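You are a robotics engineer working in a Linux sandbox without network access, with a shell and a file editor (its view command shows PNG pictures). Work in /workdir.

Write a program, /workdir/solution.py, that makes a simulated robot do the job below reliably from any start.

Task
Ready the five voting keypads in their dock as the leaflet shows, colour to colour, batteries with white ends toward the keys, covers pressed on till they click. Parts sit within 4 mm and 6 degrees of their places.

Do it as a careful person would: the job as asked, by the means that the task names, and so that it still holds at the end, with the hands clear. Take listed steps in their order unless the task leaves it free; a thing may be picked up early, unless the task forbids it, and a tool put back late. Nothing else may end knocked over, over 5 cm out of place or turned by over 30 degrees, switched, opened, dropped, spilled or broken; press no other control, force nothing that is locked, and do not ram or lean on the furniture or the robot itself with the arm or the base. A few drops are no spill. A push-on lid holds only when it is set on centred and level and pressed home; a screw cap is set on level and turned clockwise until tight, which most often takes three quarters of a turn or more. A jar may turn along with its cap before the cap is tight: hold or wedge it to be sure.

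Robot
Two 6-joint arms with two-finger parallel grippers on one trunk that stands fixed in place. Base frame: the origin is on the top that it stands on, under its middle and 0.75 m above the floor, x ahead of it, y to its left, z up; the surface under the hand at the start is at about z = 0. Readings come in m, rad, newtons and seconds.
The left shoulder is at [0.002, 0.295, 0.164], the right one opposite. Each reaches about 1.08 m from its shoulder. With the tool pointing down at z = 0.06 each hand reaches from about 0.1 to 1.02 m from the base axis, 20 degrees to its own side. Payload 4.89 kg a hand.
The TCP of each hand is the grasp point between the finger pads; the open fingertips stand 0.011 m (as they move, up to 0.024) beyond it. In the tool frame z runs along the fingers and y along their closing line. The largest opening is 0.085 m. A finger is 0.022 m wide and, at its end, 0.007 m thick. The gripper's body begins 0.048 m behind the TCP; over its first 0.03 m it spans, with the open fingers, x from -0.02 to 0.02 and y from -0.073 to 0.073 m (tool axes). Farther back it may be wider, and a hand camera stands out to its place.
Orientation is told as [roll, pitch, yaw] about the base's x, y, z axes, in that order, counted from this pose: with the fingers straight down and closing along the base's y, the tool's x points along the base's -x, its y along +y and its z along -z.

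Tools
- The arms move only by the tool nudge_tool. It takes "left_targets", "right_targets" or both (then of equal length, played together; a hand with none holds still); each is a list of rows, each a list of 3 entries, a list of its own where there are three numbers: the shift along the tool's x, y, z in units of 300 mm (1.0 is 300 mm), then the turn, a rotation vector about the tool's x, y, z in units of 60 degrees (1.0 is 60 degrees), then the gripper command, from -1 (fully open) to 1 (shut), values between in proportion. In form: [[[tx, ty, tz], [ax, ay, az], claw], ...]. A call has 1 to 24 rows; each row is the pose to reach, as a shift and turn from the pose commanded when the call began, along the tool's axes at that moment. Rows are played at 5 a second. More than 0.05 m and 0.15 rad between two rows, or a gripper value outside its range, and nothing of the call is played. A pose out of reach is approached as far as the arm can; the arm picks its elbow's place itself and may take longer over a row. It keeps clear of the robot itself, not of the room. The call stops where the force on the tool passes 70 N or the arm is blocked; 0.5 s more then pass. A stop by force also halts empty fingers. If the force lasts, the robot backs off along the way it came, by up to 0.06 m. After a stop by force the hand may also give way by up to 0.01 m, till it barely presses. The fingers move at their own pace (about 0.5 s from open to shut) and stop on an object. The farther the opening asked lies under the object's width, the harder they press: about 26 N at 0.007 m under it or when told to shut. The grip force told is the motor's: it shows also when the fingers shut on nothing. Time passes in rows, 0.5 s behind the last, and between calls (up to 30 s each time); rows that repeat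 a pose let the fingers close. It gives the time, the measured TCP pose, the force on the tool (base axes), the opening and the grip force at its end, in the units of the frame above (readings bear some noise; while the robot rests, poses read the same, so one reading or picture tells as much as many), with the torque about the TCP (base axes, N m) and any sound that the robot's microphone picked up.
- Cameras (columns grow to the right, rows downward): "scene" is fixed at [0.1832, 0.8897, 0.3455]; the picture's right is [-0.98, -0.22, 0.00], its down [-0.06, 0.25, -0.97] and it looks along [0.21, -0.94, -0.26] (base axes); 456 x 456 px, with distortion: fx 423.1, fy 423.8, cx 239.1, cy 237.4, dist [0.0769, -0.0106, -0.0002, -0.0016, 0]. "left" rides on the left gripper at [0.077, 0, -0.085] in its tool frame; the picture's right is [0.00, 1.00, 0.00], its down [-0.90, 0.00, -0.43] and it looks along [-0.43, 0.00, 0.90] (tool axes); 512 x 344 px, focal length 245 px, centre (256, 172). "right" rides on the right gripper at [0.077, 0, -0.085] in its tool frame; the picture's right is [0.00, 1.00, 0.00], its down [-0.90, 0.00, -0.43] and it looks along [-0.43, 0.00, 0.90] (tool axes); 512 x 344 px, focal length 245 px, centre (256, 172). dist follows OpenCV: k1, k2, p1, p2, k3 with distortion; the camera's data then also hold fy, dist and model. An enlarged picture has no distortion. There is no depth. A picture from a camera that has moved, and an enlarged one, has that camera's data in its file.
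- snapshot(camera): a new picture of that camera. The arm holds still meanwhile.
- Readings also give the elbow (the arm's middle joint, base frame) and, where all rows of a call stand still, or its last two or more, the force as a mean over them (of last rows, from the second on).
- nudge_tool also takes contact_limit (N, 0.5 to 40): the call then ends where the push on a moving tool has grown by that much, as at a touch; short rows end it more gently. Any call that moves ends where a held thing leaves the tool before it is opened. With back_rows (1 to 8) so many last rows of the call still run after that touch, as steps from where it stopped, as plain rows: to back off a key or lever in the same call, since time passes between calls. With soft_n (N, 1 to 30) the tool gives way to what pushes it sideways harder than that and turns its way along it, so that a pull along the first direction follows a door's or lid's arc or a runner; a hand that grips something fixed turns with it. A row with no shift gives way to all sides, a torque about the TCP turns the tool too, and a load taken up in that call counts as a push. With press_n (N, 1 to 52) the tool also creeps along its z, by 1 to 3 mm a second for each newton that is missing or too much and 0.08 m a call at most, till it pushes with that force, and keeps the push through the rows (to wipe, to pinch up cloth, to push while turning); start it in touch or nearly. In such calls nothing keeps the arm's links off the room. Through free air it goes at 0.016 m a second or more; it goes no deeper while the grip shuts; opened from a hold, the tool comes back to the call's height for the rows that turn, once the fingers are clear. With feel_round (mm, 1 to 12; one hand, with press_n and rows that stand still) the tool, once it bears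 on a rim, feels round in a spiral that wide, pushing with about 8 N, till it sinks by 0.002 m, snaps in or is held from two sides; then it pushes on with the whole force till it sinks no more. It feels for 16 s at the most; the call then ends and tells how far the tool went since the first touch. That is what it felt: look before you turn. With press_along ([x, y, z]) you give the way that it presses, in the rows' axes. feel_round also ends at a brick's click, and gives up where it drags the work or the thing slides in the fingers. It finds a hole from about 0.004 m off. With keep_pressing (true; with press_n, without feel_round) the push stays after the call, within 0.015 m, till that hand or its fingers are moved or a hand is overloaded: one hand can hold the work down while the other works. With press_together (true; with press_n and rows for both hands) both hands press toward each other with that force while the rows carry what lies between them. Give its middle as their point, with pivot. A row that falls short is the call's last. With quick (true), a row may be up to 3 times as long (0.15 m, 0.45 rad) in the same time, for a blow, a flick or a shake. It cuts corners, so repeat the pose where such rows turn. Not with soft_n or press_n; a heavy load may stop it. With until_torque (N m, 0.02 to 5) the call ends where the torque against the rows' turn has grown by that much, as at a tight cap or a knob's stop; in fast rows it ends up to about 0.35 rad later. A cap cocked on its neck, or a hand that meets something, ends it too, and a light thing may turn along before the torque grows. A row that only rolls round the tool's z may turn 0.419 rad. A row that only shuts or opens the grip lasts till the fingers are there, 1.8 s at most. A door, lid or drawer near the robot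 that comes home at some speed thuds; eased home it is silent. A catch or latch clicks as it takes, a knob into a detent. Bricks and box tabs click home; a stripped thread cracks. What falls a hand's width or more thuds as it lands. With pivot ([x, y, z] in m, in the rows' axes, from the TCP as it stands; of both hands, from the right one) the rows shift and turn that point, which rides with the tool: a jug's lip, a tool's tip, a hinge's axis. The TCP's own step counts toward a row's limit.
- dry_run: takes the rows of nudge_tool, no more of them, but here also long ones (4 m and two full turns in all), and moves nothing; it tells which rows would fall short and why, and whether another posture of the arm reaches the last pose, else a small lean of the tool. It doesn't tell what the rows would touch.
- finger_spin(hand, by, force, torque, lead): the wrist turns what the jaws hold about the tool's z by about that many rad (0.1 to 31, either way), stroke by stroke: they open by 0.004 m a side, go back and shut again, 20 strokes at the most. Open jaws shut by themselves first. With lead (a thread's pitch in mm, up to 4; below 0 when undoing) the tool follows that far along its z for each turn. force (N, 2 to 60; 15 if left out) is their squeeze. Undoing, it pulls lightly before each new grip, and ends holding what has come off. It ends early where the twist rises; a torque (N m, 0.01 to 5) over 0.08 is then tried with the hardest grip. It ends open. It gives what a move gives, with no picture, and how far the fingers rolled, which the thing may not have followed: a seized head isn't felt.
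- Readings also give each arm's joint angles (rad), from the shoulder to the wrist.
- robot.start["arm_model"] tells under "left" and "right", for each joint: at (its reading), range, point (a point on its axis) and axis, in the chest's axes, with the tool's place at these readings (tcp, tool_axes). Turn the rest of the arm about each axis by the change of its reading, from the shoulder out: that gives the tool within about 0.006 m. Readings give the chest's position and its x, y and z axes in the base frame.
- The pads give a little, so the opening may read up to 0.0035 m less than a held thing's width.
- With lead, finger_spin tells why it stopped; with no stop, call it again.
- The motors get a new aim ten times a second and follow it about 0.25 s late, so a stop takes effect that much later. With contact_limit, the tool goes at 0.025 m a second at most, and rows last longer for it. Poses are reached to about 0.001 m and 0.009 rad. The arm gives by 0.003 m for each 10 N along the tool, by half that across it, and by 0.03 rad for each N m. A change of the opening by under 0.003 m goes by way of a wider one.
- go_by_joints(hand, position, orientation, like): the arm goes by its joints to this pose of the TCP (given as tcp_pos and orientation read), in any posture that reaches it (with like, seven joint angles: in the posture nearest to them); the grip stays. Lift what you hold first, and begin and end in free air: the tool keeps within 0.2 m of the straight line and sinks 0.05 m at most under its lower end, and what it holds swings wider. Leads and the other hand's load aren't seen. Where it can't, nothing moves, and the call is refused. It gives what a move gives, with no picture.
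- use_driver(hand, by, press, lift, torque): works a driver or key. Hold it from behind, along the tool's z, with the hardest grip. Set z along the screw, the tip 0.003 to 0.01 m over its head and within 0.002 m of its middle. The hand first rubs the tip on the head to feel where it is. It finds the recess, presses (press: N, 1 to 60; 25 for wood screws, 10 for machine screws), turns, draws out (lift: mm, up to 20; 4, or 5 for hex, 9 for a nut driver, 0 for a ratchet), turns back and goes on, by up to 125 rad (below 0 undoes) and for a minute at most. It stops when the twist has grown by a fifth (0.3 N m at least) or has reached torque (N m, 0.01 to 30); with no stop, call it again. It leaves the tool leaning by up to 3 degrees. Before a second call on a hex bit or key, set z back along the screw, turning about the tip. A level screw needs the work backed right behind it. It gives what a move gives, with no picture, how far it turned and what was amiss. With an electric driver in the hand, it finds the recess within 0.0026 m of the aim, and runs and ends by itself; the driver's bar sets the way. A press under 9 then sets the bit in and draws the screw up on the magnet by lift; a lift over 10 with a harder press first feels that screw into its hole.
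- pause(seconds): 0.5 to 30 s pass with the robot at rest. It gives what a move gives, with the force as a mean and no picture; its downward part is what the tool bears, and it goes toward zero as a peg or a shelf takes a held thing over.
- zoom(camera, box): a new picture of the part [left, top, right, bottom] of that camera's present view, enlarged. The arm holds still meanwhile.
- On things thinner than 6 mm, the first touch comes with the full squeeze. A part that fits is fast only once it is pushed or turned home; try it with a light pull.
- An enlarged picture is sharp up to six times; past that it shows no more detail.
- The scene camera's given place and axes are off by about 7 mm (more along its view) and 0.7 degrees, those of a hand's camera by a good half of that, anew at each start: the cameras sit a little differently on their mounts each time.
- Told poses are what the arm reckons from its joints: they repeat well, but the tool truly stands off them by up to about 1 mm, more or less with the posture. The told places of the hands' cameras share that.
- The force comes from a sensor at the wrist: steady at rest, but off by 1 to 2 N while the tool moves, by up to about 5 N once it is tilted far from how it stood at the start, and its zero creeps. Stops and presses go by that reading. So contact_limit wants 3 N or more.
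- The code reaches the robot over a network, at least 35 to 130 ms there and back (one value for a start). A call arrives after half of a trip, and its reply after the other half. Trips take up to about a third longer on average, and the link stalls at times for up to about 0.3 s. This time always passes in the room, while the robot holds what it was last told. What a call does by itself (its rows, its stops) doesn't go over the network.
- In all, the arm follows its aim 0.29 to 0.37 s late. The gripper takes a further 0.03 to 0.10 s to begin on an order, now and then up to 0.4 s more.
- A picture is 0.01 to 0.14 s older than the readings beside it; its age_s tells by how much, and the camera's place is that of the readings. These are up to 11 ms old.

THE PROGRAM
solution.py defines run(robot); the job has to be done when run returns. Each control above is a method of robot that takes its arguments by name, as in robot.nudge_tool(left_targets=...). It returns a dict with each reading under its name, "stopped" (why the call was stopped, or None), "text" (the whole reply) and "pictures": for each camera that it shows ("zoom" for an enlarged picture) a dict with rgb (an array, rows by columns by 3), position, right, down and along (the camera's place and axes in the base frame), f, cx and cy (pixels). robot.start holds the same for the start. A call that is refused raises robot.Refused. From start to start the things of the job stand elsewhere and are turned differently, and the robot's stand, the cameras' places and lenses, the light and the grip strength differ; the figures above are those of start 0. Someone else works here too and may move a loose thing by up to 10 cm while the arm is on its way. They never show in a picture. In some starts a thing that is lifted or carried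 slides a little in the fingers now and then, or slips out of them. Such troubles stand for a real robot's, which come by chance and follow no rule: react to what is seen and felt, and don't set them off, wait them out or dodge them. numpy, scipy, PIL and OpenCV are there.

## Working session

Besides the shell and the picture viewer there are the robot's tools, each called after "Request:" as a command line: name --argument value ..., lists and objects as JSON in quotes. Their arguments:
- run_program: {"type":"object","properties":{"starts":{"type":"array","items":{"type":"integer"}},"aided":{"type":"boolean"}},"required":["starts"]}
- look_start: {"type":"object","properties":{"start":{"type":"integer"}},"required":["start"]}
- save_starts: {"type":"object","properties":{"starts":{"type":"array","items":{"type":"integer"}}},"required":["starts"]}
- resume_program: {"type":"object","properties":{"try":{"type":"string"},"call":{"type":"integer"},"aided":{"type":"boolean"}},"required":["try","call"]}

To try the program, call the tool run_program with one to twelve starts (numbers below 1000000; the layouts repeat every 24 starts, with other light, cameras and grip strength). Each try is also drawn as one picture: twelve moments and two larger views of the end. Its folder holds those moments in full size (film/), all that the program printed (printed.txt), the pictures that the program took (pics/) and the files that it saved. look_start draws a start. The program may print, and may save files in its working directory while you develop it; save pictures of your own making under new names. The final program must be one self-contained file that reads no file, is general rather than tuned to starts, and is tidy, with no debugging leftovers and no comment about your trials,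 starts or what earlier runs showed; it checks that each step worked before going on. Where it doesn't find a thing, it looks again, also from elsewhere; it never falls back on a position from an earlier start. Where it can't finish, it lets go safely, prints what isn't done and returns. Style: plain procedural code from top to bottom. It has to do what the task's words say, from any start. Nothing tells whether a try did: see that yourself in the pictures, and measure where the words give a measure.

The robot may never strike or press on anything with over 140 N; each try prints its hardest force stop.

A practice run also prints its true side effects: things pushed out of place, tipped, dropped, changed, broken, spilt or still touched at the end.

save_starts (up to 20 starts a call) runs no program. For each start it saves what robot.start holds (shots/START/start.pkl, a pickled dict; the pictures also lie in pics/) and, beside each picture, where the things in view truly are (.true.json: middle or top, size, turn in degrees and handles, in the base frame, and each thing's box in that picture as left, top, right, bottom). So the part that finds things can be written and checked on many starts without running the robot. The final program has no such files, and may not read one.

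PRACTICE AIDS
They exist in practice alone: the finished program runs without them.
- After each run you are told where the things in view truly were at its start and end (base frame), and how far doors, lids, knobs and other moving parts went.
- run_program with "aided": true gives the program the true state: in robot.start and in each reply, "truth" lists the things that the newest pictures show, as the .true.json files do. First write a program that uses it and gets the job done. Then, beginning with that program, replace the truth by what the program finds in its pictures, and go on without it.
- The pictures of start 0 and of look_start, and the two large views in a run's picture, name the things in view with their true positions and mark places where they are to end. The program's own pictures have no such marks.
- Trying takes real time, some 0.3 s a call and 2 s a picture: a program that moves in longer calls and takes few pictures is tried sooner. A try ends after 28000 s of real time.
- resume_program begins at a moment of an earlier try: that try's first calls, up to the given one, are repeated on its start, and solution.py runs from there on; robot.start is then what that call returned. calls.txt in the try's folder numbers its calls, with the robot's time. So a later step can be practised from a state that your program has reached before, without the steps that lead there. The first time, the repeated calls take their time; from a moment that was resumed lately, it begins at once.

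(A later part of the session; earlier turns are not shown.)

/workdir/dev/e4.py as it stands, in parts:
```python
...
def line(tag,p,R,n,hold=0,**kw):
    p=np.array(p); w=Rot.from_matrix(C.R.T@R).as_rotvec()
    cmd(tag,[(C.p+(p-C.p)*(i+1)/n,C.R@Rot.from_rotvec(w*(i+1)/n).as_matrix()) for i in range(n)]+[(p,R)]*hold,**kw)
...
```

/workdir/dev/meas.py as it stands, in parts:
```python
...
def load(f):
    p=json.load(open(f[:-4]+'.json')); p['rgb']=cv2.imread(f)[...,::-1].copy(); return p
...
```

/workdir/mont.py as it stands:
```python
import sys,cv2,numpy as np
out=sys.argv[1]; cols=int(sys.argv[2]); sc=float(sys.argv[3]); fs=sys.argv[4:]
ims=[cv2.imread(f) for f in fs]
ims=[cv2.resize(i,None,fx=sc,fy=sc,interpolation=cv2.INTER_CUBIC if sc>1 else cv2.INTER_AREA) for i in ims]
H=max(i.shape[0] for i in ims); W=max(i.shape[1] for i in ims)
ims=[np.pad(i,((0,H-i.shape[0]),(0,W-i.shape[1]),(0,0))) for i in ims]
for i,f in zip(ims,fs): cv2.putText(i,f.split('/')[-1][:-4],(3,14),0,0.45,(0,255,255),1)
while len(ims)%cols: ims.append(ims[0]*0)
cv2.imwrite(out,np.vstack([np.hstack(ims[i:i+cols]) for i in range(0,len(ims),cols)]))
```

Request:
run_program --starts '[24,25,26,27,28,29,30,31,32,33,34,35]'

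```text
start 24: the program ran to its end; ended at 13 s after 14 calls; force stops 0; side effects: none; picture: runs/010_start24/film.png
truly, at the start (base frame, m): keypad dock middle [0.445, 0.02, 0.009], turned 96.0 degrees; voting keypad middle [0.465, 0.318, 0.021], turned -89.0 degrees; voting keypad middle [0.252, 0.14, 0.013], turned -51.0 degrees; voting keypad middle [0.537, 0.32, 0.021], turned -89.0 degrees; voting keypad middle [0.321, 0.314, 0.021], turned -89.0 degrees; voting keypad middle [0.393, 0.316, 0.021], turned -89.0 degrees; battery middle [0.259, -0.4, 0.015], turned 177.0 degrees; battery cover middle [0.264, -0.325, 0.013], turned -161.0 degrees; battery middle [0.434, -0.364, 0.015], turned -87.0 degrees; battery middle [0.326, -0.377, 0.015], turned 100.0 degrees; battery cover middle [0.604, -0.509, 0.005], turned -54.0 degrees; battery middle [0.54, -0.232, 0.015], turned -90.0 degrees; battery middle [0.141, -0.013, 0.007], turned 129.0 degrees; battery cover middle [0.646, -0.388, 0.005], turned 10.0 degrees; battery middle [0.502, -0.309, 0.015], turned 61.0 degrees; battery middle [0.575, -0.297, 0.015], turned -126.0 degrees
truly, at the end (base frame, m): keypad dock middle [0.445, 0.02, 0.009], turned 96.0 degrees; voting keypad middle [0.465, 0.318, 0.021], turned -89.0 degrees; voting keypad middle [0.537, 0.32, 0.021], turned -89.0 degrees; voting keypad middle [0.321, 0.314, 0.021], turned -89.0 degrees; voting keypad middle [0.393, 0.316, 0.021], turned -89.0 degrees; battery middle [0.259, -0.4, 0.015], turned 177.0 degrees; battery cover middle [0.264, -0.325, 0.013], turned -161.0 degrees; battery middle [0.434, -0.364, 0.015], turned -87.0 degrees; battery middle [0.326, -0.377, 0.015], turned 100.0 degrees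; battery cover middle [0.604, -0.509, 0.005], turned -54.0 degrees; battery middle [0.54, -0.232, 0.015], turned -90.0 degrees; battery middle [0.141, -0.013, 0.007], turned 129.0 degrees; battery cover middle [0.646, -0.388, 0.005], turned 10.0 degrees; battery middle [0.502, -0.309, 0.015], turned 61.0 degrees; battery middle [0.575, -0.297, 0.015], turned -126.0 degrees; battery cover middle [0.301, -0.516, 0.005], turned 64.0 degrees

start 25: the program ran to its end; ended at 14 s after 14 calls; force stops 0; side effects: none; picture: runs/010_start25/film.png
truly, at the start (base frame, m): keypad dock middle [0.29, 0.12, 0.009], turned -90.0 degrees; voting keypad middle [0.435, 0.412, 0.021], turned -88.0 degrees; voting keypad middle [0.093, 0.243, 0.013], turned 5.0 degrees; voting keypad middle [0.507, 0.415, 0.021], turned -88.0 degrees; voting keypad middle [0.291, 0.408, 0.021], turned -88.0 degrees; voting keypad middle [0.439, 0.151, 0.013], turned -76.0 degrees; battery middle [0.155, -0.058, 0.007], turned -84.0 degrees; battery middle [0.388, -0.109, 0.015], turned 41.0 degrees; battery cover middle [0.275, -0.224, 0.013], turned -128.0 degrees; battery middle [0.555, -0.138, 0.011], turned 155.0 degrees; battery middle [0.105, -0.172, 0.007], turned -93.0 degrees; battery cover middle [0.503, -0.255, 0.013], turned -179.0 degrees; battery middle [0.249, -0.122, 0.015], turned -140.0 degrees; battery middle [0.451, -0.132, 0.015], turned -105.0 degrees; battery cover middle [0.327, -0.341, 0.011], turned 75.0 degrees; battery middle [0.323, -0.178, 0.015], turned -85.0 degrees
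truly, at the end (base frame, m): keypad dock middle [0.29, 0.12, 0.009], turned -90.0 degrees; voting keypad middle [0.435, 0.412, 0.021], turned -88.0 degrees; voting keypad middle [0.507, 0.415, 0.021], turned -88.0 degrees; voting keypad middle [0.291, 0.408, 0.021], turned -88.0 degrees; voting keypad middle [0.439, 0.151, 0.013], turned -76.0 degrees; battery middle [0.388, -0.109, 0.015], turned 41.0 degrees; battery cover middle [0.275, -0.224, 0.013], turned -128.0 degrees; battery middle [0.555, -0.138, 0.011], turned 155.0 degrees; battery cover middle [0.503, -0.255, 0.013], turned -179.0 degrees; battery middle [0.249, -0.122, 0.015], turned -140.0 degrees; battery middle [0.451, -0.132, 0.015], turned -105.0 degrees; battery cover middle [0.327, -0.341, 0.011], turned 75.0 degrees; battery middle [0.323, -0.178, 0.015], turned -85.0 degrees; battery middle [0.032, -0.164, 0.007], turned 165.0 degrees; battery middle [0.529, 0.064, 0.007], turned 143.0 degrees; battery middle [0.61, -0.274, 0.007], turned 104.0 degrees

start 26: the program ran to its end; ended at 13 s after 14 calls; force stops 0; side effects: none; picture: runs/010_start26/film.png
truly, at the start (base frame, m): keypad dock middle [0.34, 0.07, 0.009], turned -90.0 degrees; voting keypad middle [0.483, 0.225, 0.017], turned 89.0 degrees; voting keypad middle [0.141, 0.154, 0.013], turned -4.0 degrees; voting keypad middle [0.552, 0.365, 0.021], turned -90.0 degrees; voting keypad middle [0.194, 0.355, 0.018], turned -153.0 degrees; voting keypad middle [0.408, 0.365, 0.021], turned -90.0 degrees; battery middle [0.185, 0.036, 0.007], turned 5.0 degrees; battery middle [0.556, -0.041, 0.007], turned -30.0 degrees; battery cover middle [0.177, -0.071, 0.005], turned -169.0 degrees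; battery middle [0.544, -0.318, 0.015], turned 105.0 degrees; battery middle [0.547, 0.125, 0.007], turned -48.0 degrees; battery cover middle [0.655, -0.174, 0.005], turned -60.0 degrees; battery middle [0.316, -0.294, 0.015], turned 48.0 degrees; battery middle [0.494, -0.045, 0.007], turned -104.0 degrees; battery cover middle [0.408, -0.334, 0.013], turned -90.0 degrees; battery middle [0.379, -0.42, 0.007], turned -14.0 degrees
truly, at the end (base frame, m): keypad dock middle [0.34, 0.07, 0.009], turned -90.0 degrees; voting keypad middle [0.483, 0.225, 0.017], turned 89.0 degrees; voting keypad middle [0.141, 0.154, 0.013], turned -4.0 degrees; voting keypad middle [0.552, 0.365, 0.021], turned -90.0 degrees; voting keypad middle [0.194, 0.355, 0.018], turned -153.0 degrees; voting keypad middle [0.408, 0.365, 0.021], turned -90.0 degrees; battery middle [0.185, 0.036, 0.007], turned 5.0 degrees; battery middle [0.556, -0.041, 0.007], turned -30.0 degrees; battery cover middle [0.177, -0.071, 0.005], turned -169.0 degrees; battery middle [0.544, -0.318, 0.015], turned 105.0 degrees; battery middle [0.547, 0.125, 0.007], turned -48.0 degrees; battery cover middle [0.655, -0.174, 0.005], turned -60.0 degrees; battery middle [0.316, -0.294, 0.015], turned 48.0 degrees; battery middle [0.494, -0.045, 0.007], turned -104.0 degrees; battery cover middle [0.408, -0.334, 0.013], turned -90.0 degrees; battery middle [0.379, -0.42, 0.007], turned -14.0 degrees

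start 27: the program ran to its end; ended at 13 s after 14 calls; force stops 0; side effects: none; picture: runs/010_start27/film.png
truly, at the start (base frame, m): keypad dock middle [0.34, 0.07, 0.009], turned -90.0 degrees; voting keypad middle [0.525, 0.097, 0.013], turned -126.0 degrees; voting keypad middle [0.145, 0.244, 0.013], turned 84.0 degrees; voting keypad middle [0.535, 0.301, 0.022], turned -82.0 degrees; voting keypad middle [0.32, 0.368, 0.021], turned -88.0 degrees; voting keypad middle [0.391, 0.371, 0.021], turned -88.0 degrees; battery middle [0.578, -0.117, 0.007], turned -155.0 degrees; battery middle [0.189, 0.089, 0.007], turned -77.0 degrees; battery cover middle [0.336, -0.334, 0.013], turned -90.0 degrees; battery middle [0.655, -0.177, 0.007], turned -170.0 degrees; battery middle [0.443, -0.181, 0.015], turned -157.0 degrees; battery cover middle [0.557, -0.188, 0.013], turned -108.0 degrees; battery middle [0.583, -0.039, 0.007], turned -161.0 degrees; battery middle [0.475, -0.28, 0.015], turned 101.0 degrees; battery cover middle [0.408, -0.334, 0.013], turned -90.0 degrees; battery middle [0.359, -0.21, 0.015], turned -1.0 degrees
truly, at the end (base frame, m): keypad dock middle [0.34, 0.07, 0.009], turned -90.0 degrees; voting keypad middle [0.525, 0.097, 0.013], turned -126.0 degrees; voting keypad middle [0.145, 0.244, 0.013], turned 84.0 degrees; voting keypad middle [0.535, 0.301, 0.022], turned -82.0 degrees; voting keypad middle [0.32, 0.368, 0.021], turned -88.0 degrees; voting keypad middle [0.391, 0.371, 0.021], turned -88.0 degrees; battery middle [0.578, -0.117, 0.007], turned -155.0 degrees; battery middle [0.189, 0.089, 0.007], turned -77.0 degrees; battery cover middle [0.336, -0.334, 0.013], turned -90.0 degrees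; battery middle [0.655, -0.177, 0.007], turned -170.0 degrees; battery middle [0.443, -0.181, 0.015], turned -157.0 degrees; battery cover middle [0.557, -0.188, 0.013], turned -108.0 degrees; battery middle [0.583, -0.039, 0.007], turned -161.0 degrees; battery middle [0.475, -0.28, 0.015], turned 101.0 degrees; battery cover middle [0.408, -0.334, 0.013], turned -90.0 degrees; battery middle [0.359, -0.21, 0.015], turned -1.0 degrees

start 28: the program ran to its end; ended at 12 s after 14 calls; force stops 0; side effects: none; picture: runs/010_start28/film.png
truly, at the start (base frame, m): keypad dock middle [0.34, 0.07, 0.009], turned -90.0 degrees; voting keypad middle [0.48, 0.365, 0.021], turned -90.0 degrees; voting keypad middle [0.164, 0.196, 0.013], turned 82.0 degrees; voting keypad middle [0.519, 0.21, 0.013], turned 23.0 degrees; voting keypad middle [0.336, 0.365, 0.021], turned -90.0 degrees; voting keypad middle [0.408, 0.365, 0.021], turned -90.0 degrees; battery middle [0.531, -0.448, 0.007], turned 34.0 degrees; battery middle [0.181, 0.091, 0.007], turned 180.0 degrees; battery cover middle [0.419, -0.465, 0.005], turned 176.0 degrees; battery middle [0.651, -0.3, 0.007], turned 55.0 degrees; battery middle [0.311, -0.299, 0.015], turned -81.0 degrees; battery cover middle [0.599, -0.215, 0.011], turned -67.0 degrees; battery middle [0.573, -0.305, 0.015], turned -39.0 degrees; battery middle [0.156, -0.037, 0.007], turned -14.0 degrees; battery cover middle [0.531, -0.084, 0.005], turned 28.0 degrees; battery middle [0.639, -0.381, 0.007], turned 50.0 degrees
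truly, at the end (base frame, m): keypad dock middle [0.34, 0.07, 0.009], turned -90.0 degrees; voting keypad middle [0.48, 0.365, 0.021], turned -90.0 degrees; voting keypad middle [0.519, 0.21, 0.013], turned 23.0 degrees; voting keypad middle [0.336, 0.365, 0.021], turned -90.0 degrees; voting keypad middle [0.408, 0.365, 0.021], turned -90.0 degrees; battery middle [0.531, -0.448, 0.007], turned 34.0 degrees; battery cover middle [0.419, -0.465, 0.005], turned 176.0 degrees; battery middle [0.651, -0.3, 0.007], turned 55.0 degrees; battery cover middle [0.599, -0.215, 0.011], turned -67.0 degrees; battery middle [0.573, -0.305, 0.015], turned -39.0 degrees; battery cover middle [0.531, -0.084, 0.005], turned 28.0 degrees; battery middle [0.639, -0.381, 0.007], turned 50.0 degrees; battery middle [0.486, -0.017, 0.007], turned -8.0 degrees; battery middle [0.477, -0.305, 0.015], turned 157.0 degrees; parts bin middle [0.431, 0.664, 0.055], turned -89.0 degrees; battery board middle [0.408, -0.26, 0.006], turned -90.0 degrees

start 29: the program ran to its end; ended at 12 s after 14 calls; force stops 0; side effects: none; picture: runs/010_start29/film.png
truly, at the start (base frame, m): keypad dock middle [0.34, 0.07, 0.009], turned -90.0 degrees; voting keypad middle [0.454, 0.369, 0.021], turned -84.0 degrees; voting keypad middle [0.254, 0.409, 0.021], turned -103.0 degrees; voting keypad middle [0.635, 0.358, 0.018], turned -24.0 degrees; voting keypad middle [0.337, 0.358, 0.021], turned -88.0 degrees; voting keypad middle [0.173, 0.194, 0.013], turned -78.0 degrees; battery middle [0.532, -0.132, 0.007], turned -175.0 degrees; battery middle [0.652, -0.284, 0.007], turned -169.0 degrees; battery cover middle [0.403, -0.326, 0.013], turned -14.0 degrees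; battery middle [0.319, -0.299, 0.015], turned 24.0 degrees; battery middle [0.524, 0.123, 0.007], turned -158.0 degrees; battery cover middle [0.315, -0.454, 0.005], turned -98.0 degrees; battery middle [0.492, -0.072, 0.007], turned 80.0 degrees; battery middle [0.39, -0.444, 0.007], turned 59.0 degrees; battery cover middle [0.153, -0.211, 0.005], turned -81.0 degrees; battery middle [0.216, 0.003, 0.007], turned -68.0 degrees
truly, at the end (base frame, m): keypad dock middle [0.34, 0.07, 0.009], turned -90.0 degrees; voting keypad middle [0.454, 0.369, 0.021], turned -84.0 degrees; voting keypad middle [0.254, 0.409, 0.021], turned -103.0 degrees; voting keypad middle [0.635, 0.358, 0.018], turned -24.0 degrees; voting keypad middle [0.337, 0.358, 0.021], turned -88.0 degrees; battery middle [0.532, -0.132, 0.007], turned -175.0 degrees; battery middle [0.652, -0.284, 0.007], turned -169.0 degrees; battery cover middle [0.403, -0.326, 0.013], turned -14.0 degrees; battery middle [0.319, -0.299, 0.015], turned 24.0 degrees; battery middle [0.524, 0.123, 0.007], turned -158.0 degrees; battery middle [0.492, -0.072, 0.007], turned 80.0 degrees; battery middle [0.39, -0.444, 0.007], turned 59.0 degrees; battery cover middle [0.153, -0.211, 0.005], turned -81.0 degrees; battery middle [0.641, -0.353, 0.007], turned 50.0 degrees; battery middle [0.518, 0.05, 0.007], turned -7.0 degrees; battery middle [0.573, -0.034, 0.007], turned 153.0 degrees

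start 30: the program ran to its end; ended at 14 s after 14 calls; force stops 0; side effects: none; picture: runs/010_start30/film.png
truly, at the start (base frame, m): keypad dock middle [0.339, 0.118, 0.009], turned -95.0 degrees; voting keypad middle [0.48, 0.415, 0.021], turned -90.0 degrees; voting keypad middle [0.233, 0.484, 0.021], turned -57.0 degrees; voting keypad middle [0.552, 0.415, 0.021], turned -90.0 degrees; voting keypad middle [0.336, 0.415, 0.021], turned -90.0 degrees; voting keypad middle [0.408, 0.415, 0.021], turned -90.0 degrees; battery middle [0.15, 0.166, 0.007], turned 155.0 degrees; battery middle [0.514, -0.052, 0.007], turned -175.0 degrees; battery cover middle [0.145, -0.171, 0.005], turned -145.0 degrees; battery middle [0.498, 0.148, 0.007], turned -98.0 degrees; battery middle [0.524, -0.239, 0.015], turned 4.0 degrees; battery cover middle [0.496, -0.008, 0.005], turned 74.0 degrees; battery middle [0.582, -0.026, 0.007], turned 173.0 degrees; battery middle [0.517, -0.344, 0.012], turned 115.0 degrees; battery cover middle [0.393, -0.405, 0.005], turned 175.0 degrees; battery middle [0.259, -0.281, 0.015], turned -63.0 degrees
truly, at the end (base frame, m): keypad dock middle [0.339, 0.118, 0.009], turned -95.0 degrees; voting keypad middle [0.48, 0.415, 0.021], turned -90.0 degrees; voting keypad middle [0.233, 0.484, 0.021], turned -57.0 degrees; voting keypad middle [0.552, 0.415, 0.021], turned -90.0 degrees; voting keypad middle [0.336, 0.415, 0.021], turned -90.0 degrees; voting keypad middle [0.408, 0.415, 0.021], turned -90.0 degrees; battery middle [0.15, 0.166, 0.007], turned 155.0 degrees; battery middle [0.514, -0.052, 0.007], turned -175.0 degrees; battery cover middle [0.145, -0.171, 0.005], turned -145.0 degrees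; battery middle [0.498, 0.148, 0.007], turned -98.0 degrees; battery middle [0.524, -0.239, 0.015], turned 4.0 degrees; battery cover middle [0.496, -0.008, 0.005], turned 74.0 degrees; battery middle [0.582, -0.026, 0.007], turned 173.0 degrees; battery middle [0.517, -0.344, 0.012], turned 115.0 degrees; battery cover middle [0.393, -0.405, 0.005], turned 175.0 degrees; battery middle [0.259, -0.281, 0.015], turned -63.0 degrees

start 31: the program ran to its end; ended at 13 s after 14 calls; force stops 0; side effects: none; picture: runs/010_start31/film.png
truly, at the start (base frame, m): keypad dock middle [0.344, 0.084, 0.009], turned -90.0 degrees; voting keypad middle [0.48, 0.365, 0.021], turned -90.0 degrees; voting keypad middle [0.12, 0.157, 0.013], turned -78.0 degrees; voting keypad middle [0.552, 0.365, 0.021], turned -90.0 degrees; voting keypad middle [0.525, 0.114, 0.013], turned -115.0 degrees; voting keypad middle [0.408, 0.365, 0.021], turned -90.0 degrees; battery middle [0.528, 0.0, 0.007], turned 40.0 degrees; battery middle [0.097, -0.24, 0.007], turned -72.0 degrees; battery cover middle [0.498, -0.451, 0.005], turned -81.0 degrees; battery middle [0.128, -0.171, 0.007], turned -176.0 degrees; battery middle [0.644, -0.163, 0.007], turned 6.0 degrees; battery cover middle [0.332, -0.484, 0.005], turned -88.0 degrees; battery middle [0.293, -0.349, 0.015], turned 15.0 degrees; battery middle [0.237, -0.164, 0.015], turned -81.0 degrees; battery cover middle [0.65, -0.243, 0.005], turned -11.0 degrees; battery middle [0.351, -0.308, 0.015], turned 6.0 degrees
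truly, at the end (base frame, m): keypad dock middle [0.344, 0.084, 0.009], turned -90.0 degrees; voting keypad middle [0.48, 0.365, 0.021], turned -90.0 degrees; voting keypad middle [0.12, 0.157, 0.013], turned -78.0 degrees; voting keypad middle [0.552, 0.365, 0.021], turned -90.0 degrees; voting keypad middle [0.525, 0.114, 0.013], turned -115.0 degrees; voting keypad middle [0.408, 0.365, 0.021], turned -90.0 degrees; battery middle [0.528, 0.0, 0.007], turned 40.0 degrees; battery middle [0.097, -0.24, 0.007], turned -72.0 degrees; battery cover middle [0.498, -0.451, 0.005], turned -81.0 degrees; battery middle [0.644, -0.163, 0.007], turned 6.0 degrees; battery cover middle [0.332, -0.484, 0.005], turned -88.0 degrees; battery middle [0.293, -0.349, 0.015], turned 15.0 degrees; battery cover middle [0.65, -0.243, 0.005], turned -11.0 degrees; battery middle [0.351, -0.308, 0.015], turned 6.0 degrees; battery cover middle [0.395, -0.393, 0.011], turned 79.0 degrees; battery middle [0.519, -0.075, 0.007], turned 168.0 degrees

start 32: the program ran to its end; ended at 13 s after 14 calls; force stops 0; side effects: none; picture: runs/010_start32/film.png
truly, at the start (base frame, m): keypad dock middle [0.343, 0.024, 0.009], turned -90.0 degrees; voting keypad middle [0.48, 0.315, 0.021], turned -90.0 degrees; voting keypad middle [0.592, 0.319, 0.02], turned -42.0 degrees; voting keypad middle [0.159, 0.204, 0.013], turned 108.0 degrees; voting keypad middle [0.408, 0.315, 0.021], turned -90.0 degrees; battery middle [0.165, -0.033, 0.007], turned -37.0 degrees; battery cover middle [0.185, -0.238, 0.005], turned 136.0 degrees; battery middle [0.493, 0.093, 0.007], turned 126.0 degrees; battery middle [0.552, -0.043, 0.007], turned -89.0 degrees; battery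 cover middle [0.484, -0.446, 0.011], turned -116.0 degrees; battery middle [0.518, -0.355, 0.015], turned -122.0 degrees; battery middle [0.558, -0.121, 0.007], turned -121.0 degrees; battery cover middle [0.327, -0.433, 0.012], turned 177.0 degrees; battery middle [0.601, -0.492, 0.007], turned 5.0 degrees; battery middle [0.174, -0.156, 0.007], turned 173.0 degrees; battery cover middle [0.267, -0.336, 0.013], turned -105.0 degrees
truly, at the end (base frame, m): keypad dock middle [0.343, 0.024, 0.009], turned -90.0 degrees; voting keypad middle [0.48, 0.315, 0.021], turned -90.0 degrees; voting keypad middle [0.296, 0.375, 0.021], turned -156.0 degrees; voting keypad middle [0.592, 0.319, 0.02], turned -42.0 degrees; voting keypad middle [0.159, 0.204, 0.013], turned 108.0 degrees; voting keypad middle [0.408, 0.315, 0.021], turned -90.0 degrees; battery middle [0.165, -0.033, 0.007], turned -37.0 degrees; battery cover middle [0.185, -0.238, 0.005], turned 136.0 degrees; battery middle [0.493, 0.093, 0.007], turned 126.0 degrees; battery middle [0.552, -0.043, 0.007], turned -89.0 degrees; battery cover middle [0.484, -0.446, 0.011], turned -116.0 degrees; battery middle [0.518, -0.355, 0.015], turned -122.0 degrees; battery middle [0.558, -0.121, 0.007], turned -121.0 degrees; battery cover middle [0.327, -0.433, 0.012], turned 177.0 degrees; battery middle [0.601, -0.492, 0.007], turned 5.0 degrees; battery middle [0.174, -0.156, 0.007], turned 173.0 degrees

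start 33: the program ran to its end; ended at 13 s after 14 calls; force stops 0; side effects: none; picture: runs/010_start33/film.png
truly, at the start (base frame, m): keypad dock middle [0.329, 0.061, 0.009], turned -92.0 degrees; voting keypad middle [0.477, 0.366, 0.021], turned -92.0 degrees; voting keypad middle [0.193, 0.354, 0.018], turned -59.0 degrees; voting keypad middle [0.552, 0.33, 0.021], turned 94.0 degrees; voting keypad middle [0.333, 0.37, 0.021], turned -92.0 degrees; voting keypad middle [0.405, 0.368, 0.021], turned -92.0 degrees; battery middle [0.53, -0.071, 0.007], turned -177.0 degrees; battery middle [0.651, -0.327, 0.007], turned 80.0 degrees; battery cover middle [0.339, -0.396, 0.01], turned -19.0 degrees; battery middle [0.466, 0.116, 0.007], turned 33.0 degrees; battery middle [0.449, -0.069, 0.007], turned 101.0 degrees; battery cover middle [0.607, -0.222, 0.011], turned 154.0 degrees; battery middle [0.576, -0.349, 0.015], turned 84.0 degrees; battery middle [0.161, -0.354, 0.007], turned -51.0 degrees; battery cover middle [0.253, -0.233, 0.013], turned 81.0 degrees; battery middle [0.236, -0.167, 0.015], turned -152.0 degrees
truly, at the end (base frame, m): keypad dock middle [0.329, 0.061, 0.009], turned -92.0 degrees; voting keypad middle [0.477, 0.366, 0.021], turned -92.0 degrees; voting keypad middle [0.193, 0.354, 0.018], turned -59.0 degrees; voting keypad middle [0.552, 0.33, 0.021], turned 94.0 degrees; voting keypad middle [0.333, 0.37, 0.021], turned -92.0 degrees; voting keypad middle [0.405, 0.368, 0.021], turned -92.0 degrees; battery middle [0.53, -0.071, 0.007], turned -177.0 degrees; battery middle [0.651, -0.327, 0.007], turned 80.0 degrees; battery cover middle [0.339, -0.396, 0.01], turned -19.0 degrees;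 battery middle [0.466, 0.116, 0.007], turned 33.0 degrees; battery middle [0.449, -0.069, 0.007], turned 101.0 degrees; battery cover middle [0.607, -0.222, 0.011], turned 154.0 degrees; battery middle [0.576, -0.349, 0.015], turned 84.0 degrees; battery middle [0.161, -0.354, 0.007], turned -51.0 degrees; battery cover middle [0.253, -0.233, 0.013], turned 81.0 degrees; battery middle [0.236, -0.167, 0.015], turned -152.0 degrees

start 34: the program ran to its end; ended at 13 s after 14 calls; force stops 0; side effects: none; picture: runs/010_start34/film.png
truly, at the start (base frame, m): keypad dock middle [0.34, 0.07, 0.009], turned -90.0 degrees; voting keypad middle [0.584, 0.113, 0.013], turned 90.0 degrees; voting keypad middle [0.146, 0.211, 0.013], turned -126.0 degrees; voting keypad middle [0.481, 0.331, 0.021], turned -88.0 degrees; voting keypad middle [0.326, 0.368, 0.021], turned -92.0 degrees; voting keypad middle [0.398, 0.366, 0.021], turned -92.0 degrees; battery middle [0.169, -0.017, 0.007], turned 17.0 degrees; battery middle [0.266, -0.179, 0.016], turned -124.0 degrees; battery cover middle [0.171, -0.083, 0.005], turned 10.0 degrees; battery middle [0.498, -0.321, 0.015], turned 108.0 degrees; battery middle [0.586, -0.084, 0.007], turned 16.0 degrees; battery cover middle [0.549, -0.453, 0.005], turned 169.0 degrees; battery middle [0.652, -0.237, 0.007], turned -40.0 degrees; battery middle [0.166, 0.044, 0.007], turned 49.0 degrees; battery cover middle [0.273, -0.276, 0.013], turned 71.0 degrees; battery middle [0.274, -0.407, 0.007], turned 150.0 degrees
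truly, at the end (base frame, m): keypad dock middle [0.34, 0.07, 0.009], turned -90.0 degrees; voting keypad middle [0.584, 0.113, 0.013], turned 90.0 degrees; voting keypad middle [0.481, 0.331, 0.021], turned -88.0 degrees; voting keypad middle [0.326, 0.368, 0.021], turned -92.0 degrees; voting keypad middle [0.398, 0.366, 0.021], turned -92.0 degrees; battery cover middle [0.171, -0.083, 0.005], turned 10.0 degrees; battery middle [0.498, -0.321, 0.015], turned 108.0 degrees; battery middle [0.586, -0.084, 0.007], turned 16.0 degrees; battery cover middle [0.549, -0.453, 0.005], turned 169.0 degrees; battery middle [0.652, -0.237, 0.007], turned -40.0 degrees; battery middle [0.456, -0.102, 0.007], turned -102.0 degrees; battery middle [0.551, -0.02, 0.007], turned -142.0 degrees; battery middle [0.478, 0.043, 0.007], turned 0.0 degrees; battery cover middle [0.434, -0.432, 0.005], turned -165.0 degrees; parts bin middle [0.431, 0.664, 0.055], turned -89.0 degrees; battery board middle [0.408, -0.26, 0.006], turned -90.0 degrees

start 35: the program ran to its end; ended at 13 s after 14 calls; force stops 0; side effects: none; picture: runs/010_start35/film.png
truly, at the start (base frame, m): keypad dock middle [0.285, 0.022, 0.009], turned -90.0 degrees; voting keypad middle [0.496, 0.295, 0.021], turned 71.0 degrees; voting keypad middle [0.067, 0.133, 0.013], turned 122.0 degrees; voting keypad middle [0.473, 0.157, 0.013], turned -175.0 degrees; voting keypad middle [0.294, 0.318, 0.021], turned -89.0 degrees; voting keypad middle [0.366, 0.319, 0.021], turned -89.0 degrees; battery middle [0.158, 0.04, 0.007], turned -64.0 degrees; battery middle [0.116, -0.07, 0.007], turned 102.0 degrees; battery cover middle [0.28, -0.43, 0.012], turned -173.0 degrees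; battery middle [0.431, -0.059, 0.007], turned 54.0 degrees; battery middle [0.548, -0.317, 0.012], turned 168.0 degrees; battery cover middle [0.602, -0.397, 0.005], turned 4.0 degrees; battery middle [0.398, -0.244, 0.015], turned 77.0 degrees; battery middle [0.117, -0.181, 0.007], turned 16.0 degrees; battery cover middle [0.528, -0.508, 0.005], turned 134.0 degrees; battery middle [0.207, -0.402, 0.015], turned -24.0 degrees
truly, at the end (base frame, m): keypad dock middle [0.285, 0.022, 0.009], turned -90.0 degrees; voting keypad middle [0.496, 0.295, 0.021], turned 71.0 degrees; voting keypad middle [0.067, 0.133, 0.013], turned 122.0 degrees; voting keypad middle [0.473, 0.157, 0.013], turned -175.0 degrees; voting keypad middle [0.294, 0.318, 0.021], turned -89.0 degrees; voting keypad middle [0.366, 0.319, 0.021], turned -89.0 degrees; battery middle [0.158, 0.04, 0.007], turned -64.0 degrees; battery middle [0.116, -0.07, 0.007], turned 102.0 degrees; battery cover middle [0.28, -0.43, 0.012], turned -173.0 degrees; battery middle [0.431, -0.059, 0.007], turned 54.0 degrees; battery middle [0.548, -0.317, 0.012], turned 168.0 degrees; battery cover middle [0.602, -0.397, 0.005], turned 4.0 degrees; battery middle [0.398, -0.244, 0.015], turned 77.0 degrees; battery middle [0.117, -0.181, 0.007], turned 16.0 degrees; battery cover middle [0.528, -0.508, 0.005], turned 134.0 degrees; battery middle [0.207, -0.402, 0.015], turned -24.0 degrees
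```

```bash
cd /workdir
cat > tmp/v3.py <<'E'
import pickle,numpy as np,cv2
tiles=[]
for s in range(24,36):
    L=pickle.load(open(f'runs/010_start{s}/log.pkl','rb'))
    hist=np.zeros((128,180))
    for t,h,r,p in L:
        im=cv2.GaussianBlur(p['rgb'],(0,0),1.0)
        hsv=cv2.cvtColor(im,cv2.COLOR_RGB2HSV).reshape(-1,3)
        hsv=hsv[hsv[:,2]>35]
        np.add.at(hist,(hsv[:,1]//2,(hsv[:,0].astype(int)+15)%180),1)
    im=cv2.applyColorMap(np.clip(np.log1p(hist)*30,0,255).astype(np.uint8)[::-1,:145],cv2.COLORMAP_JET)
    im=cv2.resize(im,None,fx=3,fy=2,interpolation=cv2.INTER_NEAREST)
    for hh in range(0,260,30): cv2.putText(im,str(hh),((hh//2+15)*3-3,250),0,.35,(255,255,255),1); cv2.line(im,((hh//2+15)*3,0),((hh//2+15)*3,240),(90,90,90))
    for ss in (.4,.6,.8): cv2.line(im,(0,int(256-ss*256)),(435,int(256-ss*256)),(90,90,90))
    tiles.append(im)
cv2.imwrite('tmp/a.png',np.vstack([np.hstack(tiles[i:i+4]) for i in range(0,12,4)]))
E
python3 tmp/v3.py
```

```text
(no output)
```

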